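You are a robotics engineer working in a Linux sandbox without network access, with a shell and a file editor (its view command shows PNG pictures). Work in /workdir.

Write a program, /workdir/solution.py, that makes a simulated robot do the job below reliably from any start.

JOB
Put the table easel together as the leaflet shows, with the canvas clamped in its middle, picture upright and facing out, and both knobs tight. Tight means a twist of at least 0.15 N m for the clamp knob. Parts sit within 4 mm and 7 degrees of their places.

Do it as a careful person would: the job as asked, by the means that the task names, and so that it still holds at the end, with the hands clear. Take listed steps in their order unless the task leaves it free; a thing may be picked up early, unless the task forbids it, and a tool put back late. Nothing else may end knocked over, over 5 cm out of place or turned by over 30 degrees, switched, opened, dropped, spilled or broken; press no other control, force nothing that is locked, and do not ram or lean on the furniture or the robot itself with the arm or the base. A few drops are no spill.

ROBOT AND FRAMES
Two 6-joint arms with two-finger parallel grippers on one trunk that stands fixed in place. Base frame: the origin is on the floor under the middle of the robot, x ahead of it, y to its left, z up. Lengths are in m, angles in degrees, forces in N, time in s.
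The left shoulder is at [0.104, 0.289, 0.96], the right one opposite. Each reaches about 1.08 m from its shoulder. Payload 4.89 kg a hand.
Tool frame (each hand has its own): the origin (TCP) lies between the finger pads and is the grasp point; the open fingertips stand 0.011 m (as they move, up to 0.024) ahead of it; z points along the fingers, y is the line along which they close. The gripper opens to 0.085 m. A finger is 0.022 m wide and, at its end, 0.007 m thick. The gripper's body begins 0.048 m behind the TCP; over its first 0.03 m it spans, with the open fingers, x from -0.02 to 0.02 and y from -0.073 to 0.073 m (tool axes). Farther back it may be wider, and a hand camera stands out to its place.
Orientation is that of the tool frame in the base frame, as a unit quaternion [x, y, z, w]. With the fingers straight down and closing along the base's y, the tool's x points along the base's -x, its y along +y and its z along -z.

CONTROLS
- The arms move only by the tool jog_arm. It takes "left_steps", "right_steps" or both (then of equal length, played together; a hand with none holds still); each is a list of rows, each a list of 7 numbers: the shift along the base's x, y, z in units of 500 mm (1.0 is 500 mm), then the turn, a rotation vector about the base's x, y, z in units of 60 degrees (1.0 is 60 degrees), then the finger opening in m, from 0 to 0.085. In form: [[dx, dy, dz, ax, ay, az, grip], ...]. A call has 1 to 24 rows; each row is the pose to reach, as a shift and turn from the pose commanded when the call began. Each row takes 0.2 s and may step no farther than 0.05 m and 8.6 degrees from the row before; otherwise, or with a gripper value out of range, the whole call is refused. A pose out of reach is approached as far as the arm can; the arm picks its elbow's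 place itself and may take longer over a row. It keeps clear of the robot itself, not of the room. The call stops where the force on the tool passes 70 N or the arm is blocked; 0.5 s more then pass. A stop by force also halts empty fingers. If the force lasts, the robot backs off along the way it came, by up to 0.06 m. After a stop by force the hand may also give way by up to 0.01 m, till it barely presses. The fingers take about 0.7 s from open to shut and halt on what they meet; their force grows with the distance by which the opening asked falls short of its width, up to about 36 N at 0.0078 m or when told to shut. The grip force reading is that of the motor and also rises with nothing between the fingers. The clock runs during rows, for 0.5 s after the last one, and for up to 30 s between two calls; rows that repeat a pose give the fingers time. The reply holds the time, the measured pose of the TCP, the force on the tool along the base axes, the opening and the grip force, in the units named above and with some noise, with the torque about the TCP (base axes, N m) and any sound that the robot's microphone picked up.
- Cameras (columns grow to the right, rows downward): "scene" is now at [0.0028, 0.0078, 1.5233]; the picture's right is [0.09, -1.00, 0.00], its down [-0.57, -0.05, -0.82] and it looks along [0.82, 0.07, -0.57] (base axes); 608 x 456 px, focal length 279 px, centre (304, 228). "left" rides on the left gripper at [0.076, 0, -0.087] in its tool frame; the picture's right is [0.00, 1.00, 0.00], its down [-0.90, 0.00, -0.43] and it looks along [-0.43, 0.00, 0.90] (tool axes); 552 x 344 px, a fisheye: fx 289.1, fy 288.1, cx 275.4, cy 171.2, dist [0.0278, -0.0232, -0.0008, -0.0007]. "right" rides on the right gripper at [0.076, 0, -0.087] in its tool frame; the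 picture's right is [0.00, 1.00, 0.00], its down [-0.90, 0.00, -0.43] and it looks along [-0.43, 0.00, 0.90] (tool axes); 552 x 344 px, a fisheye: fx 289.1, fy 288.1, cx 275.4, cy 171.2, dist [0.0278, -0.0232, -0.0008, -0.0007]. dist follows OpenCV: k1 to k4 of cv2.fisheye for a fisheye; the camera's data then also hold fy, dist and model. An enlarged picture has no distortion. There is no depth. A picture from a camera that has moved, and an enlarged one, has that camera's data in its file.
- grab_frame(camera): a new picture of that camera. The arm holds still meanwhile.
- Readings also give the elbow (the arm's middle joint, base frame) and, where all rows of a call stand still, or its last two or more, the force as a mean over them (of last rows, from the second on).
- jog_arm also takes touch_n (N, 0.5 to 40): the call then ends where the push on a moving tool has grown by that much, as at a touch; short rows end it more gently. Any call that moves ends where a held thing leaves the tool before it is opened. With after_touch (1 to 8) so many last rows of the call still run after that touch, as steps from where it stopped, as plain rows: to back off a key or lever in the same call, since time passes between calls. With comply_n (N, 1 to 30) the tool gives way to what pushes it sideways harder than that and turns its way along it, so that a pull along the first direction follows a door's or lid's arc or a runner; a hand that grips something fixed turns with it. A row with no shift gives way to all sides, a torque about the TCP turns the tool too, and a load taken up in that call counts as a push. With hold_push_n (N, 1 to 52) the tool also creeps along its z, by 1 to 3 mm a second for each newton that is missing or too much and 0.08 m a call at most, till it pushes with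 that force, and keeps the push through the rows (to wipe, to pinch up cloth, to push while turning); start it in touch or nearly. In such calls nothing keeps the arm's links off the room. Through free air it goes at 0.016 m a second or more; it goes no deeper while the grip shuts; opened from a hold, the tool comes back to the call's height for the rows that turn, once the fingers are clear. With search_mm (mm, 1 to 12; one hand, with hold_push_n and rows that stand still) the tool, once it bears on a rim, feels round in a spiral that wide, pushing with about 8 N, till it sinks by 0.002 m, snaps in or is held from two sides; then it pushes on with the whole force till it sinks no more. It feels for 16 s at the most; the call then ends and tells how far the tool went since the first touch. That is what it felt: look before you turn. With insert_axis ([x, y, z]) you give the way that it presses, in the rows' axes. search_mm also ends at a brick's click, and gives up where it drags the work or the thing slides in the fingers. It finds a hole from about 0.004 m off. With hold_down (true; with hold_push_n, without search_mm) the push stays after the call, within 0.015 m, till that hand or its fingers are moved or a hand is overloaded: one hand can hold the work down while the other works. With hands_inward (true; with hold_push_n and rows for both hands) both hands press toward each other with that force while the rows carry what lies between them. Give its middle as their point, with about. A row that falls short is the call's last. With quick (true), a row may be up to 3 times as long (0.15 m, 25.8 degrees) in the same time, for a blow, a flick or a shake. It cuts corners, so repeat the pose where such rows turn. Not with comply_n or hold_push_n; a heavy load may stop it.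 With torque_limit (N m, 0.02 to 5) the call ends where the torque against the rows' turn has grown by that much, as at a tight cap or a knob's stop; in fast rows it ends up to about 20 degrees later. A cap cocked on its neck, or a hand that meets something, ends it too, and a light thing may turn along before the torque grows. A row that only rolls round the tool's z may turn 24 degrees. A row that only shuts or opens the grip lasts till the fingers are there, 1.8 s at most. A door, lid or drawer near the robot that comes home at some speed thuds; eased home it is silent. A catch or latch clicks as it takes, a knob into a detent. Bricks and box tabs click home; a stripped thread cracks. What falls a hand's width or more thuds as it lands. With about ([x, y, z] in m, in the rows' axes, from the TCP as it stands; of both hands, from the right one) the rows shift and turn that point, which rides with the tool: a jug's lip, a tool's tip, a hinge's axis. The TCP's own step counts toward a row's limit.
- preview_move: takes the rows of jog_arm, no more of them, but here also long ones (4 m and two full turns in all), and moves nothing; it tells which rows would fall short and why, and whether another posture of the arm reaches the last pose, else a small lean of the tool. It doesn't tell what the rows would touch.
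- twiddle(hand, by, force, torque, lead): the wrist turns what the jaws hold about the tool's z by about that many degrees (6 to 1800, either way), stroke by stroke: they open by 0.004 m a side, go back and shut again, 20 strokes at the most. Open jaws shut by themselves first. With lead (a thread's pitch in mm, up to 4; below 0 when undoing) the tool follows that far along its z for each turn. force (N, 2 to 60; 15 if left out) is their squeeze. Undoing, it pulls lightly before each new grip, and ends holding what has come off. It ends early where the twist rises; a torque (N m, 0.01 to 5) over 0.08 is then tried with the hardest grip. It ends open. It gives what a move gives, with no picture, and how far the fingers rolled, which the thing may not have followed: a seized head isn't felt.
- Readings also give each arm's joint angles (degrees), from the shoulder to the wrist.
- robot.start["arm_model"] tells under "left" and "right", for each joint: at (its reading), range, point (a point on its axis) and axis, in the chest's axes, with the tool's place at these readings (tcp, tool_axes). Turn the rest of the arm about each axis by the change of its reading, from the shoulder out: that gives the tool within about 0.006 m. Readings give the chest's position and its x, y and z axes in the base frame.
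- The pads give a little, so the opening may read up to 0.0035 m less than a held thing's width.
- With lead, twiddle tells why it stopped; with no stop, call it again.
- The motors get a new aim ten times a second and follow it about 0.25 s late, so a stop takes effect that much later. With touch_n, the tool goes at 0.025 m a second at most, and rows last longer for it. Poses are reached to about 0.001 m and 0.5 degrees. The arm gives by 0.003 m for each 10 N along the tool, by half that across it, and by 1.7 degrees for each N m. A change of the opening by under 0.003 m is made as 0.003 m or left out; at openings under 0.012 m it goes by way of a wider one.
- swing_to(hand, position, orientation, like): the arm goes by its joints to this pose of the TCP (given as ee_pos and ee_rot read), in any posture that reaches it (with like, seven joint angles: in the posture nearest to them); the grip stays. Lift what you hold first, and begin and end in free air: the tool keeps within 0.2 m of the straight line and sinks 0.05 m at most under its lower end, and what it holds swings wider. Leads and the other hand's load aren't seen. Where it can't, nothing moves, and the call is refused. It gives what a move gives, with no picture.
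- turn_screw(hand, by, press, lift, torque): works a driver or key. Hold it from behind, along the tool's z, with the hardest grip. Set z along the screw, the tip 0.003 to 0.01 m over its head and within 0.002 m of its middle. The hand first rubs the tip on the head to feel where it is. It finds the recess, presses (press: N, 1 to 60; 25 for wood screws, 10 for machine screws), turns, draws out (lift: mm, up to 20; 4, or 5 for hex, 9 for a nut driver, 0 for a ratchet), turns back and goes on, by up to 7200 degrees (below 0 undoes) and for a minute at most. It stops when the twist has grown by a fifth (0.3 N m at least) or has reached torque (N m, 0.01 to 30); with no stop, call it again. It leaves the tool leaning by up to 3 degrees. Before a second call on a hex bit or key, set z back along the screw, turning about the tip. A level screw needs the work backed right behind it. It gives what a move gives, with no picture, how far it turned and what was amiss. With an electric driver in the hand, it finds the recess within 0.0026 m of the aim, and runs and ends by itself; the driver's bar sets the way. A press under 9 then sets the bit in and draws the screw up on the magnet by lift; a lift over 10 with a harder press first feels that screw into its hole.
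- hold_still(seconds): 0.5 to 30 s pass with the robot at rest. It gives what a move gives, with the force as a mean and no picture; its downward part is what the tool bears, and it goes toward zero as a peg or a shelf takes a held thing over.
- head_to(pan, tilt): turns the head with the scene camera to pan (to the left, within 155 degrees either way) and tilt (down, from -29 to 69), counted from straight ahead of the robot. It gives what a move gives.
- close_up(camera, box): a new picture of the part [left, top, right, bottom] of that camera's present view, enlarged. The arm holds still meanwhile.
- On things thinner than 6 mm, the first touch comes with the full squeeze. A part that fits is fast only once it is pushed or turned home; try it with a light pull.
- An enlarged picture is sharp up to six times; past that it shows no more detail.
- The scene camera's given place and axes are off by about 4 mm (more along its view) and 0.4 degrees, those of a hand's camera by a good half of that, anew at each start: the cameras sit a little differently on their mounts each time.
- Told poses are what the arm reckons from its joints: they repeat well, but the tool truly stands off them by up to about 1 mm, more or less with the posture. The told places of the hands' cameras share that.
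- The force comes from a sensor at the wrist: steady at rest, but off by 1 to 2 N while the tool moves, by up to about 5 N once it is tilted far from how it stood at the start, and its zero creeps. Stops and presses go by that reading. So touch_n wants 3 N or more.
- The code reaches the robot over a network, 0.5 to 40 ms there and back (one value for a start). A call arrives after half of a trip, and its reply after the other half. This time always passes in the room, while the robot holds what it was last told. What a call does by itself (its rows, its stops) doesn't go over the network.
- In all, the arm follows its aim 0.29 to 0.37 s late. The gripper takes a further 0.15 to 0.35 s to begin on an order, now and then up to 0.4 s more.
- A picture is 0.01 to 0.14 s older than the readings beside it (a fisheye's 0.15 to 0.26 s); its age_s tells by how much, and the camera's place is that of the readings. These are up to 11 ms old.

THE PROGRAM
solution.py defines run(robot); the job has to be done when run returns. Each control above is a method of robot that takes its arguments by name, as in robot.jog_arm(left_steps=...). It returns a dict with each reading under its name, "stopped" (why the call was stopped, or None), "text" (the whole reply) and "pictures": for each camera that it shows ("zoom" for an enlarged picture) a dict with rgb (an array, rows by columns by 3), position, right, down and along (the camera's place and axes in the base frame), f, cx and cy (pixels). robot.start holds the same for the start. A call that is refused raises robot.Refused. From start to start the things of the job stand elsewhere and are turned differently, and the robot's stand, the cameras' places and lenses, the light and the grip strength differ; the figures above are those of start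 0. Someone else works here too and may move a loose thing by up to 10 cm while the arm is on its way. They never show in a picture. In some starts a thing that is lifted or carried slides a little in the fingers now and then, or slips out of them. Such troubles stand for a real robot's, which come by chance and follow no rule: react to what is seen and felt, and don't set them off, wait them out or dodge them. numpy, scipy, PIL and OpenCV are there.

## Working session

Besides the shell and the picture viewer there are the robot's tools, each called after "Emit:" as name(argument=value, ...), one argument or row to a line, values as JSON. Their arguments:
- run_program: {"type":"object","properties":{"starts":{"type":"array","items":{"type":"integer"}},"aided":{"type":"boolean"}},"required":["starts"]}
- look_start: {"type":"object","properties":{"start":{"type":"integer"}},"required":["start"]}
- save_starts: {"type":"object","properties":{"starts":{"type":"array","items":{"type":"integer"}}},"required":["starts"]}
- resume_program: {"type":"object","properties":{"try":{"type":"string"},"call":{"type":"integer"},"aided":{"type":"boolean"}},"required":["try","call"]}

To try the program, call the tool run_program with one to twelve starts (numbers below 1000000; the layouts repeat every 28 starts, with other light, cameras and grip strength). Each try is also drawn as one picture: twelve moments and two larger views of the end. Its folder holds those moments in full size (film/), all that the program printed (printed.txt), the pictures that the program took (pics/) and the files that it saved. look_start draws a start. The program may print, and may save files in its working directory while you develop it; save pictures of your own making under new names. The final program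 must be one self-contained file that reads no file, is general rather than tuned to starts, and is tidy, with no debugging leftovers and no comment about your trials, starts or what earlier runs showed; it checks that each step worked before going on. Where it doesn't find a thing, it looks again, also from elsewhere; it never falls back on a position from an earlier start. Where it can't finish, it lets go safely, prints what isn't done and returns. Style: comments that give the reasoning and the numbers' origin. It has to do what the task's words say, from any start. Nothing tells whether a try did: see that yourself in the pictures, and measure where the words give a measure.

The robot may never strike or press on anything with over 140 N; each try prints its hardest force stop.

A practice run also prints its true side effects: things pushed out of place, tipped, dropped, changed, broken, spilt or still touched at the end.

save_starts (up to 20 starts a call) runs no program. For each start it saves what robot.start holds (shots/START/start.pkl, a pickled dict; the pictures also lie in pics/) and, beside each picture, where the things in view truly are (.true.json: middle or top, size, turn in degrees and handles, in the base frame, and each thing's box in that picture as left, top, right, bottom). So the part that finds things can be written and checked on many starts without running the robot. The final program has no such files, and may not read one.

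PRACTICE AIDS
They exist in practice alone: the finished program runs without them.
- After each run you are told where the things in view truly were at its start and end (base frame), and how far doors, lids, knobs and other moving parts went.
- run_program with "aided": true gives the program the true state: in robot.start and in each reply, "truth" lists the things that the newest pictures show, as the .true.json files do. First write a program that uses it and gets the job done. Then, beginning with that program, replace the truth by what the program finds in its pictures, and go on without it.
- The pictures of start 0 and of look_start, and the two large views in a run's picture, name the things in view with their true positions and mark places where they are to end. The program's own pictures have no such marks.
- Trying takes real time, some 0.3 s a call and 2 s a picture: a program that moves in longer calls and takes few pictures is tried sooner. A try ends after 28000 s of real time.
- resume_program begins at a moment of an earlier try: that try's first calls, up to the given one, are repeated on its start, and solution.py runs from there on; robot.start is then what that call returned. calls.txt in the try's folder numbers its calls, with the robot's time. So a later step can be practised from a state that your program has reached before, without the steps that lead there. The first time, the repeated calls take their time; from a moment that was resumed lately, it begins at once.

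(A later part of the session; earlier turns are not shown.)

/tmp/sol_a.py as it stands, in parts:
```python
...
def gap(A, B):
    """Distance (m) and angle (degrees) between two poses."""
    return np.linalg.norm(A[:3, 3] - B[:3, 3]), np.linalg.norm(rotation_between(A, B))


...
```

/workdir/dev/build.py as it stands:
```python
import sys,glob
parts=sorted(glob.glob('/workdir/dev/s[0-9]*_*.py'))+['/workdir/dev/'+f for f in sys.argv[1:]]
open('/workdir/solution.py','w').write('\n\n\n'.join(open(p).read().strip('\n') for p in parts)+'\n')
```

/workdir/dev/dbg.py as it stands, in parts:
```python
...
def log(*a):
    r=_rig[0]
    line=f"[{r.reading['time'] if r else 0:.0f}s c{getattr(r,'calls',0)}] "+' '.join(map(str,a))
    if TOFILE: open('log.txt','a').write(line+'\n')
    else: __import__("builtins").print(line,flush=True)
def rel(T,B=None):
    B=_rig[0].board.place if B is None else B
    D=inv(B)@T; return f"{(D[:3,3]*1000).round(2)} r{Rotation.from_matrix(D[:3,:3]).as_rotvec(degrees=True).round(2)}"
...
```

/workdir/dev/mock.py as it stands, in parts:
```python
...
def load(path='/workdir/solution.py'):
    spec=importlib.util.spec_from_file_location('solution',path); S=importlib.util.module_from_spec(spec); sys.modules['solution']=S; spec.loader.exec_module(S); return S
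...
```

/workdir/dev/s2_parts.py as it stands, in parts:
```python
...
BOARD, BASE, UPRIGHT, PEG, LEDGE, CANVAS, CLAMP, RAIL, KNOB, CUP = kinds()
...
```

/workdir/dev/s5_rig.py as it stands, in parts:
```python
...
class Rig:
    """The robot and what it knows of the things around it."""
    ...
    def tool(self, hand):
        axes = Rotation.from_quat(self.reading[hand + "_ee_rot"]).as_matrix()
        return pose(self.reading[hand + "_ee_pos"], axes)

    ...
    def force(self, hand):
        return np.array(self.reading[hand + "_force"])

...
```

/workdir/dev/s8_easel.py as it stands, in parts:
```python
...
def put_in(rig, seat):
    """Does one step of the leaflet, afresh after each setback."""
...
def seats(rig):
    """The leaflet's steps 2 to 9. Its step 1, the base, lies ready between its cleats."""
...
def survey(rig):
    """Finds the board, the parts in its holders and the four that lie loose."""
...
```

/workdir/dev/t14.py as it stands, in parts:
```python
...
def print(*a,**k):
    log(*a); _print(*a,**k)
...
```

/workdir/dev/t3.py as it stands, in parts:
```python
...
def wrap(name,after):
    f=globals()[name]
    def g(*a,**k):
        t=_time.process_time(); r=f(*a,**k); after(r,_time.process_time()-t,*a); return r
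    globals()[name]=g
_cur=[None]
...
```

View /workdir/pics/m.png

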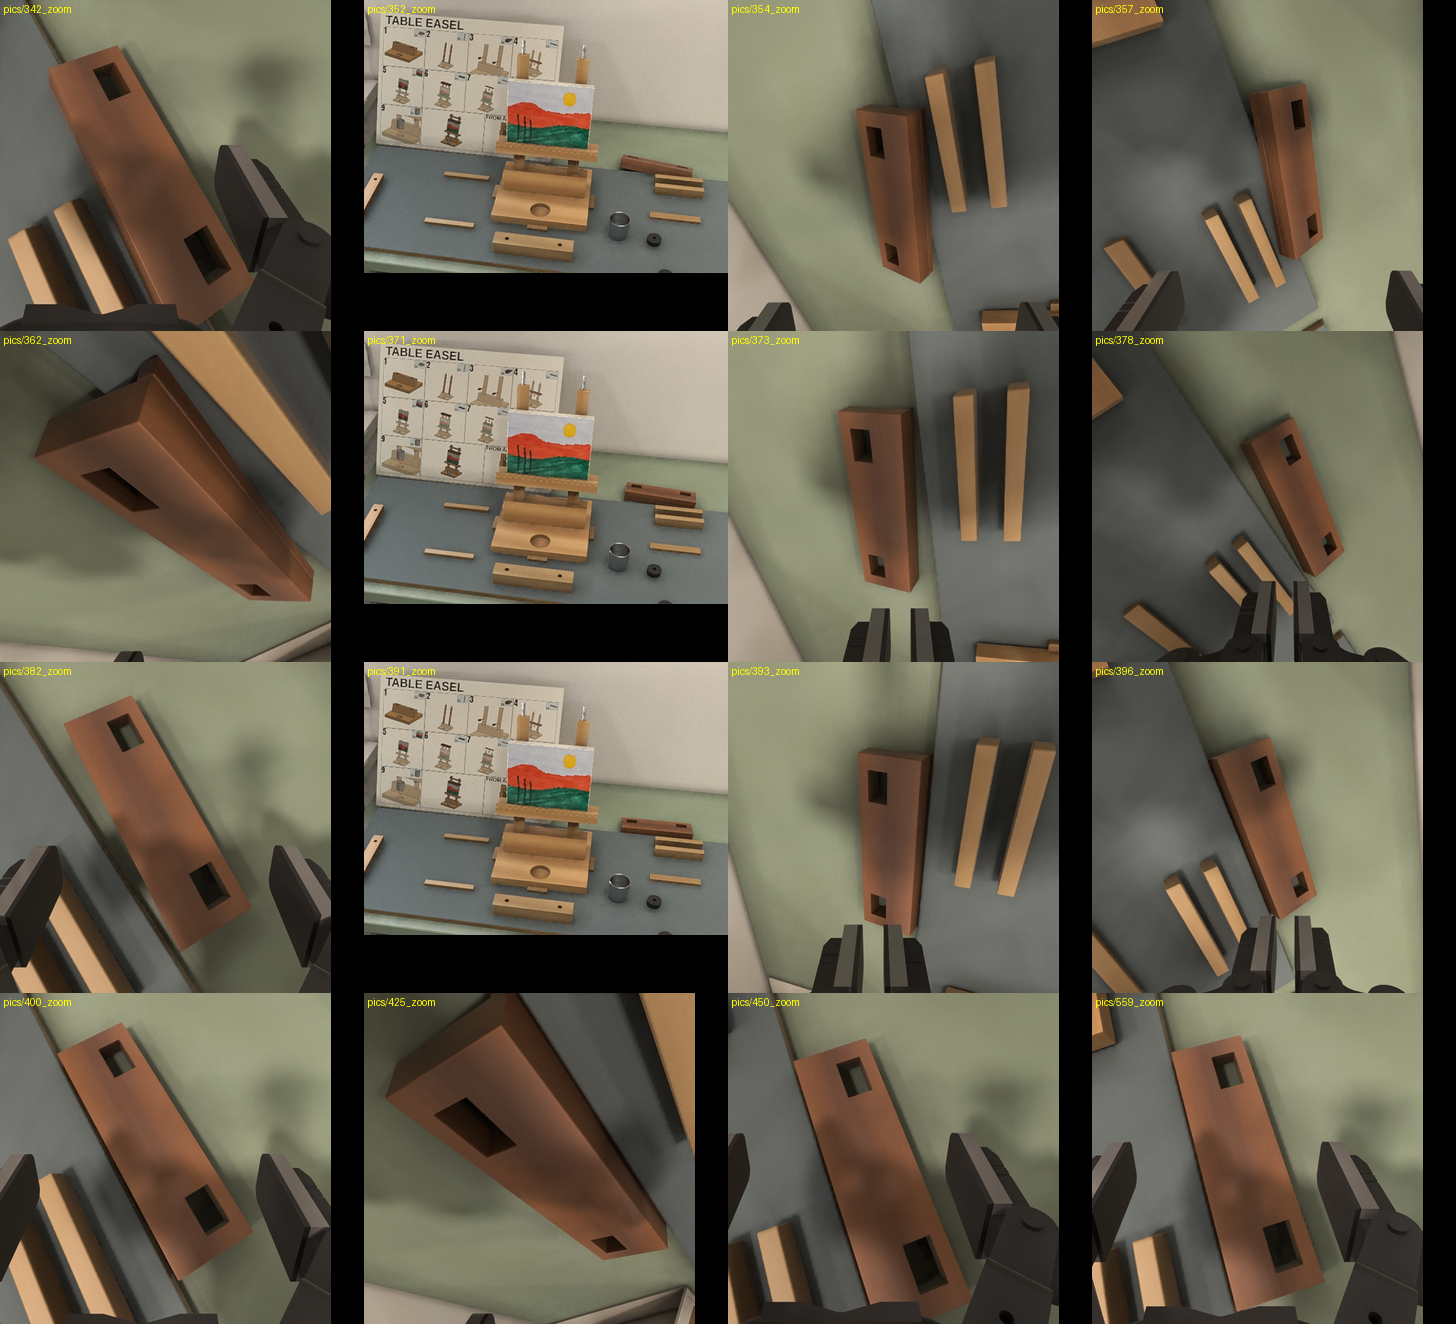

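```bash
cd /workdir; for d in runs/*; do n=${d##*start}; case $n in (*[!0-9]*) continue;; esac; if [ $((n % 28)) = 6 ]; then echo "$d $(tail -n 1 $d/calls.txt)"; grep -h -E "Setback|Not fin|put together" $d/printed.txt | cut -c1-110| head -12; fi; done; cat dev/t3.py dev/t5.py dev/t14.py; ls dev/t15.py; head -40 dev/t15.py; python3 - <<'E'
import json
L=json.load(open('/workdir/dev/layouts.json'))
print(type(L), len(L))
try:
    for k,v in (L.items() if isinstance(L,dict) else enumerate(L)):
        print(k, str(v)[:0], [ (t['name'][:8], t.get('middle')) for t in v if 'canvas clamp' in t['name']] )
except Exception as e: print(e, str(L)[:600])
E
```

```text
runs/014_start6 33 64.6 s close_up
runs/027_start6 50 143.6 s close_up
runs/028_start6 129 400.1 s jog_arm
runs/029_start6 139 386.1 s jog_arm
runs/030_start6 1084 2388.5 s jog_arm
Setback: the canvas didn't stay in its place.
Setback: the right hand didn't get the clamp.
Setback: the clamp slipped out of the fingers.
The easel is put together, and both knobs are tight.
runs/038_start2022 969 2085.9 s jog_arm
Setback: the right hand didn't get the clamp.
Setback: the clamp slipped out of the fingers.
Setback: the clamp didn't go in.
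The easel is put together, and both knobs are tight.
runs/046_start5046 514 1352.7 s jog_arm
Setback: the canvas didn't go in.
Setback: the right hand didn't get the clamp.
Setback: the clamp slipped out of the fingers.
Setback: the clamp slipped out of the fingers.
Setback: the right hand didn't get the clamp.
Setback: the right hand didn't get the clamp.
Setback: the clamp slipped out of the fingers.
Setback: the clamp slipped out of the fingers.
Setback: the clamp slipped out of the fingers.
Setback: the clamp slipped out of the fingers.
Setback: the clamp slipped out of the fingers.
Setback: the clamp slipped out of the fingers.
def loose_from_truth(rig, truth):
    out={}
    for t in truth:
        k={'canvas clamp':CLAMP,'clamp knob':KNOB,'rinsing cup':CUP}.get(t['name'])
        if k: out.setdefault(k,[]).append(t)
    return out
def wrap(name,after):
    f=globals()[name]
    def g(*a,**k):
        t=_time.process_time(); r=f(*a,**k); after(r,_time.process_time()-t,*a); return r
    globals()[name]=g
_cur=[None]
def where(seat):
    p=seat.part; h=p.hand; rig=_rig[0]
    return f"{rel(p.place,seat.place())} F{rig.force(h)@seat.place()[:3,:3] if h else ''} T{np.array(rig.reading[h+'_ft_torque'])@seat.place()[:3,:3] if h else ''}"
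wrap('usable',lambda r,t,rig,seat:(_cur.__setitem__(0,seat),log('== usable',seat.part.kind.name,{h:[float(round(g.cost,2)) for g in r[h][::len(seat.part.kind.twins)]][:8] for h in r},f'{t:.1f}s')))
wrap('any_hold',lambda r,t,rig,part:log('any_hold',r[2],round(r[0].pinch.width,3),r[0].opening,rel(part.place@r[0].entry),r[1],'skew',round(gap(r[0].tool,r[0].entry)[1]),f'{t:.1f}s'))
wrap('choose_pick',lambda r,t,rig,part,w,n:(r or part in rig.things) and log('pick',r and (r[2],round(r[0].pinch.width,3),rel(r[0].tool,np.eye(4)),r[1],'skew',round(gap(r[0].tool,r[0].entry)[1]),'passes',len(r[3])),f'{t:.1f}s'))
wrap('take',lambda r,t,rig,hand,part,g:log('take',r,hand,rig.reading[hand+'_grip_width'],rig.reading[hand+'_grasp_force'],rel(part.grasp.tool,g.tool) if r else ''))
wrap('see_held',lambda r,t,rig,part,views,*a:log('see_held',round(r,2),[tuple(np.round(support([v],[part],rig.seen()),2).tolist()) for v in views],'grasp',rel(part.grasp.tool,np.eye(4))))
wrap('see_lying',lambda r,t,rig,hand,part,*a:log('see_lying',rel(part.place)))
wrap('look_at_joint',lambda r,t,rig,seat:log('  joint',where(seat),[rel(m.place,rig.things[0].place@BLOCK) for m in seat.mates if m.kind is UPRIGHT]))
wrap('carry',lambda r,t,*a:log('  carry',where(_cur[0])))
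wrap('slide',lambda r,t,*a:log('  slide',where(_cur[0])))
wrap('feel_in',lambda r,t,*a:log('  feel',where(_cur[0]),[l for l in _rig[0].reading['text'].split('\n') if not l.startswith(('left_','right_','chest','head','time'))]))
wrap('grope',lambda r,t,*a:log('  groped'))
wrap('hand_over',lambda r,t,rig,part,g,place:log('handed to',part.hand,rel(place)))
_play=Rig.play
def play(self,hand,poses,**o):
    r=_play(self,hand,poses,**o)
    for l in self.reading['text'].split('\n'):
        if any(w in l for w in('leant','sound','heard','click','thud','crack','touch')) and 'first touch' not in l: log('NOTE',l)
    return r
Rig.play=play
def from_truth(name,centre,yaw,tilt):
    k={'canvas clamp':CLAMP,'clamp knob':KNOB,'rinsing cup':CUP}[name]
    return Thing(k,pose(centre)@turn(Z,yaw+90)@turn(Y,tilt)@pose(-k.middle))
wrap('sweep',lambda r,t,*a:log('  sweep',r))
wrap('height_on_stud',lambda r,t,rig,seat,h:log('  on stud',round(r,2),'to_go',round(seat.to_go)))
_tw=[]
def _twr(rig,hand,axis):
    return round(float((rig.reading[hand+'_ft_torque']+np.cross((rig.tool(hand)-axis)[:3,3],rig.force(hand)))@axis[:3,2]),2)
def _sw(r,t,rig,hand,axis,deg,mm): _tw.append((_twr(rig,hand,axis),rig.force(hand)@axis[:3,:3]))
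wrap('swing',_sw)
_stroke=stroke
def stroke(rig,seat,hand,degrees):
    axis=seat.place(); z=_twr(rig,hand,axis); F=rig.force(hand)@axis[:3,:3]; _tw.clear()
    try: return _stroke(rig,seat,hand,degrees)
    finally: log('  stroke',round(degrees),'to_go',round(seat.to_go),'tw',seat.twists and round(seat.twists[-1],2),[round(t-z,2) for t,_ in _tw],'un',round(_twr(rig,hand,axis)-z,2),_tw and (_tw[-1][1]-F).round(1))
_k=[0]
def _pi(r,t,rig,seat):
    log('DONE',seat.part.kind.name,f'cpu {t:.0f}')
    if SAVE: save_state(rig,f'state{_k[0]}.pkl')
    _k[0]+=1
wrap('put_in',_pi)
wrap('survey',lambda r,t,rig:save_state(rig))
wrap('set_down',lambda r,t,rig,p,*a:log('set_down',rel(p.place)))
wrap('press_pegs',lambda r,t,*a:log('pressed pegs'))
wrap('inspect',lambda r,t,rig:log('inspect',r[0],round(r[1],1),r[2] is not None and r[2][:3,3],'base',rel(rig.easel[0].place)))
wrap('centre_canvas',lambda r,t,*a:log('centred canvas'))
wrap('push_off_cleat',lambda r,t,*a:log('pushed off cleat'))
_fe=find_easel; _sup=support
def find_easel(rig):
    global support
    def support(*a):
        r=_sup(*a); log('   easel support',round(r[0],2),r[1],rel(rig.easel[0].place)); return r
    try: _fe(rig)
    finally: support=_sup
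    log('find_easel',rel(rig.easel[0].place))
_plan=Rig.plan
def plan(self,hand,start,end,slack):
    t=_time.process_time(); r=_plan(self,hand,start,end,slack)
    if r is None: log('NOPLAN',hand,slack,f'{_time.process_time()-t:.0f}s')
    return r
Rig.plan=plan
_print=print
def print(*a,**k):
    log(*a); _print(*a,**k)
wrap('examine',lambda r,t,rig,part,g,e:log('examine',part.kind.name,e,round(r[0],2),rel(r[1]@pose(part.kind.middle))))
wrap('is_mouth',lambda r,t,*a:log('is_mouth',r))
dev/t15.py
def run(robot):
    rig=load_state(robot,'/workdir/runs/039_start2016/state9.pkl')
    ss=mark_seated(rig,(UPRIGHT,PEG,LEDGE,CANVAS,CLAMP,RAIL,KNOB))
    print(settle(rig))
    put_in(rig,ss[-1]); clear_away(rig)
<class 'dict'> 28
string indices must be integers, not 'str' {'0': {'board': [0.785, 0.201], 'loose': [['canvas clamp', [0.754, -0.134, 0.753], -106.0, 0], ['rinsing cup', [0.737, 0.008, 0.763], -155.0, 0], ['clamp knob', [0.637, -0.103, 0.75], 14.0, 0]]}, '1': {'board': [0.835, 0.151], 'loose': [['canvas clamp', [0.812, -0.073, 0.75], -106.0, 9], ['clamp knob', [0.682, -0.003, 0.75], -21.0, 0], ['clamp knob', [0.713, -0.23, 0.75], -108.0, 0]]}, '2': {'board': [0.785, 0.201], 'loose': [['canvas clamp', [0.769, -0.083, 0.75], -90.0, 9], ['rinsing cup', [0.835, -0.055, 0.763], -163.0, 0], ['clamp knob', [0.695, 0.051, 0.75], 75.0, 0]]}, '3': {'board': [0.
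```

```bash
cd /workdir/dev; cat s5_rig.py; sed -n 60,177p s2_parts.py
```

```text
# ---------------------------------------------------------------------------
# The robot: moving clear of everything, and taking pictures
# ---------------------------------------------------------------------------

class Setback(Exception):
    """A step went wrong; it can be tried afresh."""


class Short(Setback):
    """An arm didn't get where it was to go, and has met nothing."""


def in_order(costs, most):
    """Indices of the lowest finite costs."""
    return [i for i in np.argsort(costs)[:most] if np.isfinite(costs[i])]


class Rig:
    """The robot and what it knows of the things around it."""

    def __init__(self, robot):
        self.robot, self.reading = robot, robot.start
        self.lenses = robot.start["pictures"]
        self.aim = {hand: self.tool(hand) for hand in SIDE}
        self.opening = {hand: WIDE_OPEN for hand in SIDE}
        self.mount = {hand: inv(self.tool(hand)) @ camera_pose(self.lenses[hand]) for hand in SIDE}
        self.head = camera_pose(self.lenses["scene"])
        self.correction = {camera: np.eye(4) for camera in self.lenses}
        self.board, self.room, self.things = Thing(BOARD), Thing(ROOM), []
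        self.easel = []                     # the base and what has been fitted to it
        self.whim = 0                       # grows with each setback, so that other grasps get a turn
        self.searching = True               # while so, a part may lie anywhere on the table

    # -- readings --

    def tool(self, hand):
        axes = Rotation.from_quat(self.reading[hand + "_ee_rot"]).as_matrix()
        return pose(self.reading[hand + "_ee_pos"], axes)

    def joints(self, hand):
        return np.delete(self.reading[hand + "_joint angles"], 2)   # the third doesn't move

    def width(self, hand):
        return min(WIDE_OPEN, max(0, round(self.reading[hand + "_grip_width"], 3)))

    def force(self, hand):
        return np.array(self.reading[hand + "_force"])

    def held(self, hand):
        return next((thing for thing in self.things if thing.hand == hand), None)

    def seen(self):
        """All things whose place is known."""
        self.room.place = self.board.place
        return [thing for thing in [self.board, self.room, *self.things] if thing.place is not None]

    # -- what is in the way --

    def solids(self, but=()):
        return Solids([(UNKNOWN, self.board.place)] * self.searching
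                      + [(thing.kind.shape, thing.place) for thing in self.seen()
                         if not thing.hand and thing not in but])

    def body(self, hand, q=None, opening=None, load=True):
        """Balls round an arm with its hand and load, as it stands or at the joint angles q."""
        tool, links = arm_at(hand, self.joints(hand) if q is None else q)
        tool = self.tool(hand) if q is None else tool
        balls = [links, placed_balls(tool, hand_balls(opening or self.width(hand)))]
        thing = self.held(hand)
        if thing and load:
            balls.append(placed_balls(tool @ inv(thing.grasp.tool), thing.kind.balls))
        return np.vstack(balls)

    def room_for(self, hand):
        """A function that tells how much room the arm has at given joint angles."""
        solids, other = self.solids(), self.body(OTHER[hand])

        def room(q):
            balls = self.body(hand, q)
            return min(solids.clearance(balls), ball_clearance(balls, other))
        return room

    # -- moving --

    def play(self, hand, poses, **options):
        """Sends tool poses as rows. Returns why the robot stopped, if it did."""
        for first in range(0, len(poses), 24):
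            start, rows = self.aim[hand], poses[first:first + 24]
            steps = [[*((T - start)[:3, 3] / 0.5).tolist(), *(rotation_between(start, T) / 60).tolist(),
                      float(self.opening[hand])] for T in rows]
            self.aim[hand] = rows[-1]
            self.note(hand, self.robot.jog_arm(**{hand + "_steps": steps}, **options))
            if self.reading["stopped"]:
                break
        return self.reading["stopped"]

    def note(self, hand, reading):
        self.reading = reading
        if hand and reading["stopped"]:
            self.aim[hand] = self.tool(hand)
        for thing in self.things:
            if thing.hand:
                thing.place = self.tool(thing.hand) @ inv(thing.grasp.tool)
                # The pads give by up to 3.5 mm; fingers that close farther are empty.
                if self.width(thing.hand) < max(2 * MM, thing.grasp.pinch.width - 9 * MM):
                    thing.hand = None
                    raise Setback(f"the {thing.kind.name} slipped out of the fingers")

    def line(self, hand, goal, pace=20, rest=2, **options):
        """Moves straight from the last aim, by so many mm a row, then rests for some rows."""
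        distance, degrees = gap(self.aim[hand], goal)
        count = max(1, int(np.ceil(max(distance / (pace * MM), degrees / min(7, max(1, pace / 2))))))
        poses = [between(self.aim[hand], goal, (k + 1) / count) for k in range(count)]
        return self.play(hand, poses + [goal] * rest, **options)

    def glide(self, hand, goal, pace=20, **options):
        """A straight move that ends in free air, where the reading is the best aim to go on from."""
        stopped = self.line(hand, goal, pace, **options)
        self.aim[hand] = self.tool(hand)
        return stopped

    def rest(self, seconds):
        self.note(None, self.robot.hold_still(seconds=seconds))

    def set_fingers(self, hand, opening):
        self.opening[hand] = min(opening, WIDE_OPEN)
        self.play(hand, [self.aim[hand]])

    def ready_fingers(self, hand, opening):
        """Sets empty fingers for their next task, away from whatever stands between or beside them."""
        swept = [hand_balls(round(width, 3)) for width in np.linspace(self.width(hand), opening, 5)]
        if self.solids().clearance(placed_balls(self.tool(hand), np.vstack(swept))) < 4 * MM:
            self.park(hand)
        self.set_fingers(hand, opening)

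    def travel(self, hand, goal):
        """Goes to a pose along a way on which arm and load keep clear of everything."""
        start, end = self.joints(hand), solve_arm(hand, goal)
        if np.isnan(end).any():
            raise Short(f"the {hand} arm can't reach a pose")
        slacks = (0, 0.04, 1) if self.held(hand) else (1,)
        way = next(filter(None, (self.plan(hand, start, end, slack) for slack in slacks)), None)
        if way is None:
            raise Short(f"no free way for the {hand} arm")
        pace = 30 if self.held(hand) else 42
        for a, b in zip(way, way[1:]):
            fine = [arm_at(hand, q)[0] for q in np.linspace(a, b, 9)]
            distance, degrees = np.max([gap(A, B) for A, B in zip(fine, fine[1:])], axis=0) * 8
            count = int(max(distance / (pace * MM), degrees / 7, np.abs(b - a).max() / 8)) + 1
            poses = [arm_at(hand, q)[0] for q in np.linspace(a, b, count + 1)[1:]]
            if b is end:
                poses[-1:] = [goal] * 3
            if self.play(hand, poses):
                raise Setback(f"the {hand} arm was stopped on its way")
        self.aim[hand] = self.tool(hand)
        if gap(self.tool(hand), goal)[0] > 5 * MM:
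            raise Short(f"the {hand} arm fell short")

    def fence(self, hand, ends, slack):
        """A function that tells, at given joint angles, how far the load is within the space
        that it is to keep to, and which shift would bring it there.

        That space lies low over the table, and the farther from its front edge the higher it
        is, so that a part that slips stays on the table. It takes in both ends of the way.
        """
        part = self.held(hand)
        middle = apply(inv(part.grasp.tool), part.kind.middle) if part else np.zeros(3)
        slanted = np.array([[1, 0, -0.25], Y, Z]) @ self.board.place[:3, :3].T

        def spot(q):
            return slanted @ (apply(arm_at(hand, q)[0], middle) - self.board.place[:3, 3])
        spots = np.array([spot(q) for q in ends])
        low = np.minimum(spots.min(0) - 0.01, (-0.1, -0.33, -1)) - slack
        high = np.maximum(spots.max(0) + (0.01, 0.01, 0.045), (1, 0.33, 0.13)) + slack

        def within(q):
            at = spot(q)
            inward = np.clip(at, low + 0.01, high - 0.01) - at
            return np.minimum(at - low, high - at).min(), np.linalg.solve(slanted, inward)
        return within

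    def plan(self, hand, start, end, slack):
        """Joint angles to pass through: straight if that is free, else by random stations; or None."""
        room, within = self.room_for(hand), self.fence(hand, (start, end), slack)
        sweep = np.array([1, 1, 0.65, 0.35, 0.3, 0.2]) * np.radians(1)  # m a degree, at the most
        tight = [(q, min(room(q), 20 * MM) - 2 * MM) for q in (start, end)]

        def free(a, b):
            # 20 mm of room is wanted, since the arm cuts corners; near an end, what that end has.
            length, gone = np.abs(b - a) @ sweep + 1e-9, 0
            while gone < length:
                q = a + (b - a) * gone / length
                wanted = min(20 * MM, *(has + 0.08 * np.abs(q - at) @ sweep for at, has in tight))
                spare = min(room(q) - wanted, within(q)[0])
                if spare < 0:
                    return False
                gone += spare + 8 * MM
            return True

        def tightened(way):
            """Draws each station toward the line between its neighbours, as far as is free."""
            for k, share in itertools.product(range(1, len(way) - 1), (0.9, 0.6, 0.4, 0.3, 0.2)):
                before, station, after = way[k - 1:k + 2]
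                line = np.linspace(before, after, 11)
                nearest = line[(np.abs(line - station) @ sweep).argmin()]
                station = station + share * (nearest - station)
                if free(before, station) and free(station, after):
                    way[k] = station
            return way

        def stations():
            """First those that lead straight out of either end, then more and more remote ones."""
            for far, q in itertools.product((0.04, 0.08, 0.14), (start, end)):
                tool = arm_at(hand, q)[0]
                for way in (-tool[:3, 2], Z, -X, unit(Z - tool[:3, 2] - X)):
                    yield solve_arm(hand, moved(tool, way * far))
            for spread in np.linspace(5, 80, 700):
                off = RANDOM.normal(size=6) * spread * (0.6, 0.7, 1, 1.3, 1, 1.3)
                share = np.clip(RANDOM.uniform(-0.3, 1.3), 0, 1)
                yield np.clip(start + (end - start) * share + off, JOINT_LOW, JOINT_HIGH)

        if free(start, end):
            return [start, end]
        trees = [[start]], [[end]]
        for station in stations():
            if not np.isnan(station).any():
                station = solve_arm(hand, moved(arm_at(hand, station)[0], within(station)[1]))
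            if np.isnan(station).any() or room(station) < 21 * MM:
                continue
            joined = []
            for tree in trees:
                near = sorted(tree, key=lambda way: np.abs(way[-1] - station) @ sweep + 0.1 * len(way))
                joined.append(next((way for way in near[:3] if free(way[-1], station)), None))
                if joined[-1]:
                    tree.append(joined[-1] + [station])
            if all(joined):
                return tightened(joined[0] + [station] + joined[1][::-1])
        return None

    def park(self, hand):
        """Fingers down, beside the robot and out of the head camera's view of the board."""
        goal = frame((0.47, SIDE[hand] * 0.5, 1.08), -Z, Y)
        if gap(self.tool(hand), goal)[0] > 5 * MM:
            self.travel(hand, goal)

    # -- looking --

    def camera_place(self, camera):
        return self.head if camera == "scene" else self.tool(camera) @ self.mount[camera]

    def snap(self, camera, points):
        """An enlarged picture of the part of the camera's view that holds these points."""
        lens = self.lenses[camera]
        local = apply(inv(self.camera_place(camera)), points)
        aside = np.hypot(local[:, 0], local[:, 1]) + 1e-9
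        off_axis = np.minimum(np.arctan2(aside, local[:, 2]), 1.0)
        radius = off_axis if lens.get("model") == "fisheye" else np.tan(off_axis)
        pixels = local[:, :2] * (lens["f"] * radius / aside)[:, None] + (lens["cx"], lens["cy"])
        size = np.array(lens["rgb"].shape[1::-1])
        half = np.maximum(np.ptp(pixels, axis=0) / 2 + 4, size / 12)    # six times at the most
        middle = np.clip((pixels.min(0) + pixels.max(0)) / 2, size / 12, size - size / 12)
        box = np.r_[np.maximum(middle - half, 0), np.minimum(middle + half, size)]
        reply = self.robot.close_up(camera=camera, box=[int(edge) for edge in box])
        balls = np.vstack([self.body(hand, load=False) for hand in SIDE])
        balls[:, 3] += 2 * MM
        return View(camera, reply["pictures"]["zoom"], self.correction[camera], balls)

    def watch(self, hand, points, direction, distances=(0.18, 0.22, 0.27, 0.33), roll=None, avoid=None):
        """Puts a hand's camera where it sees the points, looking about along direction."""
        count, middle = 4000, np.mean(points, axis=0)
        along = unit(unit(direction) + RANDOM.normal(size=(count, 3))
                     * RANDOM.uniform(0, 0.6, (count, 1)))
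        right = unit(np.cross(along, RANDOM.normal(size=(count, 3))))
        distance = RANDOM.choice(distances, count)
        cameras = np.tile(np.eye(4), (count, 1, 1))
        cameras[:, :3] = np.stack([right, np.cross(along, right), along,
                                   middle - along * distance[:, None]], -1)
        # The points are to show 8 degrees over the picture's middle, clear of the fingers.
        tools = cameras @ turn(X, -8) @ inv(self.mount[hand])
        q = solve_arm(hand, tools)
        costs = (strain(q) + 12 * (1 - along @ unit(direction)) + 3 * distance
                 + np.abs(np.nan_to_num(q) - self.joints(hand)).sum(1) / 600)
        if roll is not None:
            costs += 2 * (1 - right @ unit(roll))
        room, other = self.room_for(hand), self.body(OTHER[hand], load=False)
        choices = []
        for i in in_order(costs, count):
            if room(q[i]) > 20 * MM and (avoid is None
                                         or ball_clearance(self.body(hand, q[i]), avoid) > 20 * MM):
                shown = in_sight(cameras[i, :3, 3], points, self.seen(), other).mean()
                choices.append((costs[i] - 6 * shown, i))
                if len(choices) == 25:
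                    break
        for _, i in sorted(choices)[:3]:
            with contextlib.suppress(Short):
                return self.travel(hand, tools[i])
        raise Short(f"no place for the {hand} camera")

    def look_over(self, hand, spot, reach, direction, roll=None):
        """A hand's picture of what lies within so many mm of a spot on the table."""
        self.watch(hand, cube(spot + 0.01 * Z, 5), direction, np.array((0.18, 0.21)) + reach * MM, roll)
        return self.snap(hand, cube(spot, (reach, reach, 25)))


def cube(middle, mm):
    """The corners of a box that reaches so far each way from middle."""
    return middle + np.array(list(itertools.product((-1, 1), repeat=3))) * mm * MM


        self.solids = Solids([(shape, np.eye(4))])

    def balls(self):
        return self.shape.balls()


def bar_with_lip(name, half_length, plain, lipped, lip):
    """The ledge and the clamp: a bar with two slots and a lip along its front.

    plain, lipped and lip are the heights of its two faces and of the lip's edge.
    """
    front, inner, back, ys = -32.5, -25.7, 16.1, (-half_length, half_length)
    shape = Shape().box((front, back), ys, (0, BAR), edges=False)
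    shape.box((front, inner), ys, sorted((plain, lip)), edges=False)
    profile = [(front, plain), (back, plain), (back, lipped), (inner, lipped), (inner, lip),
               (front, lip)]
    for (x, z), (next_x, next_z) in zip(profile, profile[1:] + profile[:1]):
        shape.line((x, ys[0], z), (x, ys[1], z))
        for y in ys:
            shape.line((x, y, z), (next_x, y, next_z))
    for y, z in itertools.product((-SPAN, SPAN), (0, BAR)):
        shape.rect((-7.9, 7.9), (y - 11.9, y + 11.9), z)
    return Kind(name, shape, [box_pinch(0, (front, back), ys, (0, BAR)),
                              box_pinch(2, (front, inner), ys, sorted((plain, lip))),
                              box_pinch(2, (inner + 3, back), ys, (0, BAR))])


def kinds():
    any_turn = range(0, 360, 15)

    board = Shape().box((-160, 160), (-410, 410), (TABLE, 0))
    board.box((-135, -105), (-75, 75), (0, 28))                     # holder of the pegs
    board.box((9.3, 24.7), (-320, -220), (0, 7))                    # batten for the clamp
    for xs in ((88.5, 100.2), (119.8, 131.5)):                      # rack of the canvas
        board.box(xs, (-330, -230), (0, 22))
    for x in (-75, 75):                                             # battens under the uprights
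        board.box((x - 6, x + 6), (125, 225), (0, 8))
    for xs in ((-63.5, -54), (126.5, 136)):                         # cleats round the base
        board.box(xs, (-20, 20), (0, 8))
    for ys in ((-106.7, -97.2), (97.2, 106.7)):
        board.box((16, 56), ys, (0, 8))

    base = Shape().box((-52.1, 124.7), (-94.9, 94.9), (1, 21))
    base.box((-18, 18), (-84.9, 84.9), (-50, 0), BLOCK).ring(20.5, 0, CUP_RECESS)
    for y in (-SPAN, SPAN):
        base.rect((-7.15, 7.15), (y - 11.2, y + 11.2), 0, BLOCK)

    wood = (-7, 7), (-11, 11), (0, UPRIGHT_LENGTH)
    upright = Shape().outline(*wood).cylinder(2.8, (UPRIGHT_LENGTH, STUD_END - 1), rims=())
    upright.ring(1.85, STUD_END)
    # The peg's hole is chamfered; the solid is thinner there so as not to hide the inner rim.
    for half, zs in ((7, (0, PEG_HOLE - 6)), (6, (PEG_HOLE - 6, PEG_HOLE + 6)),
                     (7, (PEG_HOLE + 6, UPRIGHT_LENGTH))):
        upright.box((-half, half), wood[1], zs, edges=False)
    for side, (radius, depth) in itertools.product((-1, 1), ((4.5, 7), (3.7, 6.2))):
        upright.ring(radius, side * depth, shift(z=PEG_HOLE) @ ALONG_HOLE)

    peg = Shape().cylinder(7, (0, PEG_HEAD)).cylinder(3.5, (0.8 - PEG_PIN, 0), rims=())
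    peg.ring(2.9, -PEG_PIN)                                         # the pin's tip is chamfered

    bar = (-11, 11), (-75, 75), (0, RAIL_THICKNESS)
    rail = Shape().box(*bar)
    for y, z in itertools.product((-SPAN, SPAN), (0, RAIL_THICKNESS)):
        rail.ring(3.75, z, shift(y=y))

    sheet = (-8, 8), (-80, 80), (0, CANVAS_HEIGHT)
    knob = Shape().cylinder(13.75, (5, KNOB_HEIGHT)).cylinder(8, (0, 5))     # twelve-sided in truth
    knob.ring(3.2, KNOB_HEIGHT).ring(3.2, 0)
    return (Kind("board", board), Kind("base", base),
            Kind("upright", upright, [box_pinch(axis, *wood) for axis in (1, 0)], (0, 180)),
            Kind("peg", peg, round_pinches(7, (0, PEG_HEAD), None)
                 + round_pinches(3.5, (1 - PEG_PIN, 0), None), any_turn),
            bar_with_lip("ledge", 100, 0, BAR, 23),
            Kind("canvas", Shape().box(*sheet), [box_pinch(0, *sheet)]),
            bar_with_lip("clamp", 78, BAR, 0, -7),
            Kind("top rail", rail, [box_pinch(axis, *bar) for axis in (0, 2)], (0, 180)),
            Kind("knob", knob, round_pinches(13.75, (5, KNOB_HEIGHT), KNOB_HEIGHT), any_turn),
            Kind("cup", Shape().cylinder(20, (0, CUP_HEIGHT)).ring(18.7, CUP_HEIGHT),
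                 round_pinches(20, (0, CUP_HEIGHT), CUP_HEIGHT), any_turn))


BOARD, BASE, UPRIGHT, PEG, LEDGE, CANVAS, CLAMP, RAIL, KNOB, CUP = kinds()

# Where the board's holders present the parts, from the middle of its top. These
# are first guesses: each part is looked at before it is taken.
PRESENTED = [(BASE, shift()),
             (UPRIGHT, shift(-150, 145, 15) @ turn(Y, 90)),
             (UPRIGHT, shift(-150, 205, 15) @ turn(Y, 90)),
             (PEG, shift(-120, -50, 28)), (PEG, shift(-120, 50, 28)),
             (LEDGE, shift(-30, 284.3) @ turn(Z, 90)),
             (CANVAS, shift(110, -280)),
             (RAIL, shift(-30, 365) @ turn(Z, 90))]

# Where loose parts may lie, and how high they reach while it isn't known where.
AREA = (-186, 330), (-520, 450)
UNKNOWN = Shape().box(*AREA, (0, 45), edges=False)


def surroundings():
    """What else stands about the board and is to be kept clear of."""
    shape = Shape()
    box = functools.partial(shape.box, edges=False)
    box((-187, 385), (-1300, 450), (-80, TABLE))                    # table
    box((380, 600), (-1300, 1300), (-80, 1200))                     # wall
    box((-900, 385), (480, 1300), (-80, 60))                        # side table, laden
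    for ys in ((5, 440), (-1260, -820)):                            # leaning leaflets
        box((0, 15), ys, (0, 310), shift(166, 0, TABLE) @ turn(Y, 27))
    box((-162, 162), (-1300, -433), (TABLE, 1))                     # the other kit's board
    box((-42, -18), (-500, -472), (0, 46))                          # ... and its parts
    box((48, 92), (-510, -442), (0, 72))
    box((-135, 95), (-1300, -534), (0, 102))
    return Kind("room", shape)


ROOM = surroundings()
```

```bash
cd /workdir/dev; cat > t16.py <<'E'
def _tr():
    rig=_rig[0]; out={}
    for tt in rig.truths[-6:]:
        for t in tt:
            if t['name'] in('canvas clamp','easel parts board','easel ledge'): out[t['name'][:11]]=(t.get('middle'),t.get('turn',t.get('turned')))
    return out
_glide=Rig.glide
def glide(self,hand,goal,pace=20,**o):
    try: return _glide(self,hand,goal,pace,**o)
    finally:
        if _cur[0] and _cur[0].part.kind is CLAMP: log('   glide',hand,rel(self.tool(hand)),'miss',round(gap(self.tool(hand),goal)[0]*1000,1),'F',self.force(hand),'w',self.reading[hand+'_grip_width'])
Rig.glide=glide
_sf=Rig.set_fingers
def set_fingers(self,hand,opening):
    try: return _sf(self,hand,opening)
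    finally:
        if _cur[0] and _cur[0].part.kind is CLAMP: log('   fingers',opening,rel(self.tool(hand)),'F',self.force(hand),'T',self.reading[hand+'_ft_torque'],'w',self.reading[hand+'_grip_width'])
Rig.set_fingers=set_fingers
wrap('locate',lambda r,t,*a:log('TRUTH',_tr()))
E
cat > t17.py <<'E'
ATTEMPTS=6
def run(robot):
    rig=Rig(robot); survey(rig)
    for seat in seats(rig):
        try: put_in(rig,seat)
        except Setback as e: print(e); return
        if seat.part.kind is CLAMP: break
E
python3 build.py dbg.py t3.py t5.py t14.py t16.py t17.py
```

```text
(no output)
```

Emit:
run_program(
  starts=[5046],
  aided=true,
)

```text
start 5046: the program ran to its end; ended at 828 s after 361 calls; force stops 0; side effects: none; picture: runs/047_start5046/film.png
truly, at the start (base frame, m): easel upright middle [0.835, 0.306, 0.757], turned -90.0 degrees; ledge peg middle [0.715, 0.151, 0.768], turned -90.0 degrees; easel upright middle [0.835, 0.246, 0.757], turned -90.0 degrees; ledge peg middle [0.715, 0.051, 0.768], turned -90.0 degrees; easel ledge middle [0.805, 0.377, 0.753], turned 0.0 degrees; painted canvas middle [0.945, -0.179, 0.807], turned -90.0 degrees; canvas clamp middle [1.005, -0.133, 0.745], turned -93.0 degrees; easel top rail middle [0.805, 0.466, 0.748], turned 0.0 degrees; rinsing cup middle [0.789, -0.056, 0.763], turned 94.0 degrees; clamp knob middle [0.775, -0.125, 0.75], turned 30.0 degrees; clamp knob middle [0.684, -0.143, 0.75], turned -19.0 degrees
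truly, at the end (base frame, m): easel upright middle [0.908, 0.156, 0.916], turned -90.0 degrees; ledge peg middle [0.888, 0.156, 0.845], turned 96.0 degrees; easel upright middle [0.907, 0.046, 0.916], turned -90.0 degrees; ledge peg middle [0.888, 0.046, 0.845], turned 95.0 degrees; easel ledge middle [0.89, 0.101, 0.863], turned -90.0 degrees; painted canvas middle [0.895, 0.102, 0.933], turned -89.0 degrees; canvas clamp middle [0.915, 0.101, 1.0], turned -91.0 degrees; easel top rail middle [0.805, 0.466, 0.748], turned 0.0 degrees; rinsing cup middle [0.789, -0.056, 0.763], turned 94.0 degrees; clamp knob middle [0.775, -0.125, 0.75], turned 30.0 degrees; clamp knob middle [0.684, -0.143, 0.75], turned -19.0 degrees; easel base middle [0.872, 0.101, 0.776], turned -90.0 degrees; easel parts board middle [0.835, 0.101, 0.75], turned -90.0 degrees; easel leaflet middle [1.105, 0.311, 0.863], turned -91.0 degrees
Setback: the right hand didn't get the clamp.
```

```bash
cd /workdir/runs/047_start5046; ls | head -30; f=$(ls log.txt printed.txt 2>/dev/null | head -1); sed -n '/DONE canvas/,$p' $f | cut -c1-230
```

```text
calls.txt
film
film.png
log.txt
pics
printed.txt
r001_board.pkl
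r002_board.pkl
r003_board.pkl
r004_board.pkl
r005_board.pkl
r006_board.pkl
r007_board.pkl
r008_board.pkl
r009_board.pkl
r010_board.pkl
r011_board.pkl
r012_board.pkl
r013_board.pkl
r014_clamp.pkl
r016_cup.pkl
r018_knob.pkl
r020_knob.pkl
r022_upright.pkl
r023_upright.pkl
r026_base.pkl
r029_upright.pkl
r030_upright.pkl
r033_base.pkl
r036_peg.pkl
[601s c271] DONE canvas cpu 13
[601s c271] saved state5.pkl
[601s c271] == usable clamp {'left': [0.0, 0.0], 'right': [0.0, 0.0]} 0.0s
[601s c271] pick None 4.9s
[601s c271] any_hold right 0.049 0.085 [ 167.91 -238.88   22.32] r[-128.8   -66.65  -37.35] [0. 0. 1.] skew 29 8.7s
[620s c272]    fingers 0.085 [  65.53 -125.48  219.18] r[-94.7  -86.36 -38.68] F [-1.5  0.   0. ] T [0.01, -0.14, -0.08] w 0.0853
[622s c274] see_lying [ 175.42 -234.03   -4.16] r[ 0.32 25.26 -2.88]
[623s c275]    glide right [ 167.82 -238.71   47.72] r[-128.98  -66.83  -36.94] miss 0.4 F [-0.9 -0.6  0.2] w 0.0853
[626s c276]    glide right [ 167.74 -238.83   22.72] r[-128.98  -66.83  -36.94] miss 0.5 F [-0.8 -0.9  0.7] w 0.0853
[629s c277]    fingers 0 [ 169.03 -238.82   38.92] r[-128.13  -67.65  -38.83] F [-10.3  -0.1  29. ] T [0.14, -0.22, 0.14] w 0.0312
[631s c278]    fingers 0.085 [ 170.33 -239.22   41.22] r[-127.66  -67.88  -39.09] F [-0.9 -0.5  0.1] T [0.06, -0.13, 0.02] w 0.0853
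[631s c278] take False right 0.0853 0.0 
[633s c279]    glide right [ 170.69 -239.07  100.92] r[-127.44  -68.16  -39.38] miss 0.5 F [-0.9 -0.7  0.5] w 0.0853
[633s c279] Setback: the right hand didn't get the clamp.
[644s c283]    easel support 0.76 624 [ 1.3   0.25 -0.23] r[ 0.01 -0.26 -0.27]
[644s c283] find_easel [-0.03 -0.17 -0.03] r[-0.01 -0.12 -0.33]
[659s c289] examine clamp True 0.9 [ 184.1 -237.     3.4] r[  3.01  24.81 -14.19]
[659s c289] TRUTH {'easel ledge': (None, None), 'canvas clam': (None, None), 'easel parts': (None, None)}
[659s c289] == usable clamp {'left': [0.0, 0.0], 'right': [0.0, 0.0]} 0.0s
[659s c289] pick None 0.2s
[659s c289] any_hold right 0.049 0.083 [ 175.57 -278.57   24.67] r[-55.45 136.24  44.84] [0. 0. 1.] skew 23 8.1s
[670s c290]    fingers 0.083 [ 106.82 -201.68  177.26] r[138.96  79.47  21.63] F [ 0.4 -0.1  0.1] T [0.0, 0.08, 0.08] w 0.0853
[677s c293] see_lying [ 189.83 -238.15   -4.3 ] r[  3.22  25.14 -14.15]
[678s c294]    glide right [ 175.96 -277.21   49.55] r[-55.38 136.33  45.45] miss 1.2 F [-1.3 -0.7  0.2] w 0.0853
[681s c295]    glide right [ 176.07 -279.32   24.45] r[-55.38 136.33  45.45] miss 0.9 F [-1.  -0.7  0.2] w 0.0853
[683s c296]    fingers 0 [ 177.97 -279.12   29.55] r[-55.96 135.57  45.73] F [3.5 0.3 8.5] T [0.2, -0.31, 0.31] w 0.0528
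[683s c296] take True right 0.0528 37.6 [-3.94 -0.   -3.86] r[ 0.   -0.33  0.  ]
[686s c297]    glide right [ 178.35 -279.29   64.35] r[-55.47 135.84  45.56] miss 0.5 F [-1.  -0.9 -0.8] w 0.0512
[686s c297] pick ('left', np.float64(0.049), '[ -8.2  -32.86  24.66] r[-119.27  119.27   15.7 ]', array([0., 0., 1.]), 'skew', 0, 'passes', 1) 1.0s
[706s c304]    glide right [ -97.52 -310.64   49.82] r[ 49.9  125.44 -13.05] miss 0.4 F [1.  0.9 0.2] w 0.0504
[706s c305] STOP jog_arm stopped in row 19 (right hand): the force on the tool changed by as much as was asked; the commanded pose now lies on the row's line, as far along as the tool g
[711s c305]    glide right [ -97.01 -310.35   34.82] r[ 49.89 125.56 -13.63] miss 7.2 F [1.5 0.7 2.3] w 0.0497
[712s c306]    fingers 0.058 [ -97.01 -310.45   34.82] r[ 49.89 125.56 -13.63] F [0.8 1.2 0.8] T [-0.08, 0.19, -0.04] w 0.0588
[714s c307]    glide right [-120.24 -294.05   62.2 ] r[ 49.89 125.56 -13.63] miss 0.7 F [1.1 0.8 0.4] w 0.0588
[714s c307] set_down [ -66.5  -340.82    2.47] r[   6.5     4.54 -126.8 ]
[727s c314] examine clamp True 0.93 [ -58.47 -336.59    9.04] r[  10.61    5.2  -126.72]
[727s c314] TRUTH {'easel ledge': (None, None), 'canvas clam': (None, None)}
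[727s c314] pick ('left', np.float64(0.049), '[ -8.2  -33.38  26.59] r[-119.27  119.27   15.7 ]', array([0., 0., 1.]), 'skew', 0, 'passes', 1) 0.9s
[734s c316]    fingers 0.063 [-365.38  398.63  337.77] r[  0.1  179.85   0.12] F [0.1 0.1 0.1] T [-0.01, 0.02, 0.0] w 0.0629
[742s c319] see_lying [ -63.3  -342.55    3.55] r[  10.51    5.45 -126.71]
[743s c320]    glide left [ -87.71 -319.43   56.23] r[ 53.26 153.6    6.39] miss 0.1 F [-0.5 -0.2  0.6] w 0.0629
[746s c321]    glide left [ -87.5  -319.54   31.43] r[ 53.37 154.07   6.07] miss 0.3 F [-0.3 -0.2  0.6] w 0.0629
[748s c322]    fingers 0 [ -87.5  -319.44   31.73] r[ 53.86 153.91   5.91] F [-0.5 -0.6  0.4] T [0.07, 0.01, 0.04] w 0.0491
[748s c322] take True left 0.0491 38.5 [-0.19  0.   -0.44] r[ 0.    0.13 -0.  ]
[750s c323]    glide left [ -87.82 -319.22   66.53] r[ 54.17 153.69   5.58] miss 0.4 F [-0.4 -0.1 -0.9] w 0.0491
[756s c325]    fingers 0.037 [-364.63 -600.87  337.98] r[ -0.8  179.97  -0.06] F [-0.9 -0.4 -0.3] T [0.05, -0.13, 0.05] w 0.0369
[760s c328] see_held 0.88 [(0.89, 241.0), (0.88, 410.0)] grasp [ -8.36 -33.95  27.06] r[-119.07  119.47   14.84]
[762s c329]    glide right [ -60.29 -293.24  151.93] r[  54.75 -138.07  -90.47] miss 0.5 F [-2.2 -0.2 -0.1] w 0.0369
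[767s c330]    glide right [ -84.21 -246.68  124.88] r[  54.79 -138.16  -90.52] miss 0.8 F [-2.  -0.3 -0.1] w 0.0369
[769s c331]    fingers 0 [ -84.11 -246.78  124.78] r[  54.79 -138.16  -90.52] F [-1.4 -0.7 -0.3] T [0.16, -0.06, -0.17] w 0.0229
[769s c331] take True right 0.0229 38.6 [-0.32  0.   -0.75] r[0.   0.06 0.  ]
[770s c332]    fingers 0.063 [ -84.37 -189.67  134.14] r[149.79  36.64  10.34] F [-0.6 -0.2  0.4] T [0.05, -0.03, 0.06] w 0.0632
[772s c333]    glide left [ -97.32 -166.54  187.32] r[149.79  36.64  10.34] miss 0.6 F [-0.7 -0.8  0.1] w 0.0632
[772s c333] handed to right [-102.31 -208.66   98.72] r[-37.16   0.41 117.76]
[800s c342]   carry [-0.19  0.16 79.31] r[ 0.28  0.08 -0.12] F[1.01 0.91 0.58] T[-0.03  0.26  0.07]
[805s c346] see_held 0.93 [(0.91, 207.0), (0.94, 215.0), (0.94, 132.0)] grasp [-49.7    0.83   4.45] r[69.33 69.53 69.27]
[805s c346]   joint [-3.13 -1.46 79.02] r[ 0.34 -0.78 -0.02] F[0.61 0.91 0.52] T[-0.06  0.23  0.02] ['[ -0.14 -55.07 -39.71] r[-0.01  0.65 -0.24]', '[  0.02  55.23 -40.04] r[-0.04  0.69  0.06]']
[808s c347]   carry [-0.29  0.22 79.52] r[-0.29 -0.38 -0.14] F[1.14 0.81 0.42] T[-0.05  0.21  0.05]
[810s c348]   carry [ 0.91 -0.43 53.72] r[ 0.16  0.31 -0.09] F[0.96 0.81 0.79] T[-0.05  0.29  0.06]
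[810s c351] see_held 0.91 [(0.9, 309.0), (0.92, 226.0), (0.93, 152.0)] grasp [-50.27   0.87   4.97] r[69.52 69.5  69.07]
[810s c351]   joint [ 1.49 -0.44 53.11] r[0.19 0.17 0.17] F[0.96 0.81 0.79] T[-0.06  0.29  0.06] ['[ -0.14 -55.05 -39.38] r[-0.08  0.63  0.13]', '[ -0.01  55.21 -39.95] r[-0.02  0.72  0.  ]']
[813s c352]   carry [-0.57 -0.16 54.35] r[0.19 0.17 0.17] F[0.95 0.61 0.89] T[-0.05  0.3   0.1 ]
[814s c353]   carry [ 0.06  0.76 46.63] r[-0.27 -0.29  0.13] F[0.65 0.91 0.83] T[-0.06  0.27  0.05]
[818s c354]   slide [-0.11  0.55 38.26] r[-0.27 -0.29  0.13] F[0.94 0.91 0.89] T[-0.03  0.27  0.07]
[820s c355]   slide [0.13 0.22 4.32] r[-0.27 -0.29  0.13] F[0.98 1.01 0.69] T[-0.04  0.26  0.05]
[824s c356]   slide [-0.2   0.55 -1.64] r[-0.04 -0.64  0.15] F[0.58 0.81 4.99] T[0.01 0.17 0.06]
[825s c357]    fingers 0.031 [ 37.7    1.33 265.38] r[76.92 76.33 63.74] F [1.1 0.8 1.4] T [-0.05, 0.26, 0.07] w 0.0312
[828s c358]    glide right [ -1.91   1.5  270.76] r[77.14 76.83 63.38] miss 0.1 F [1.4 0.9 1. ] w 0.0312
[828s c361] DONE clamp cpu 52
[828s c361] saved state6.pkl
```

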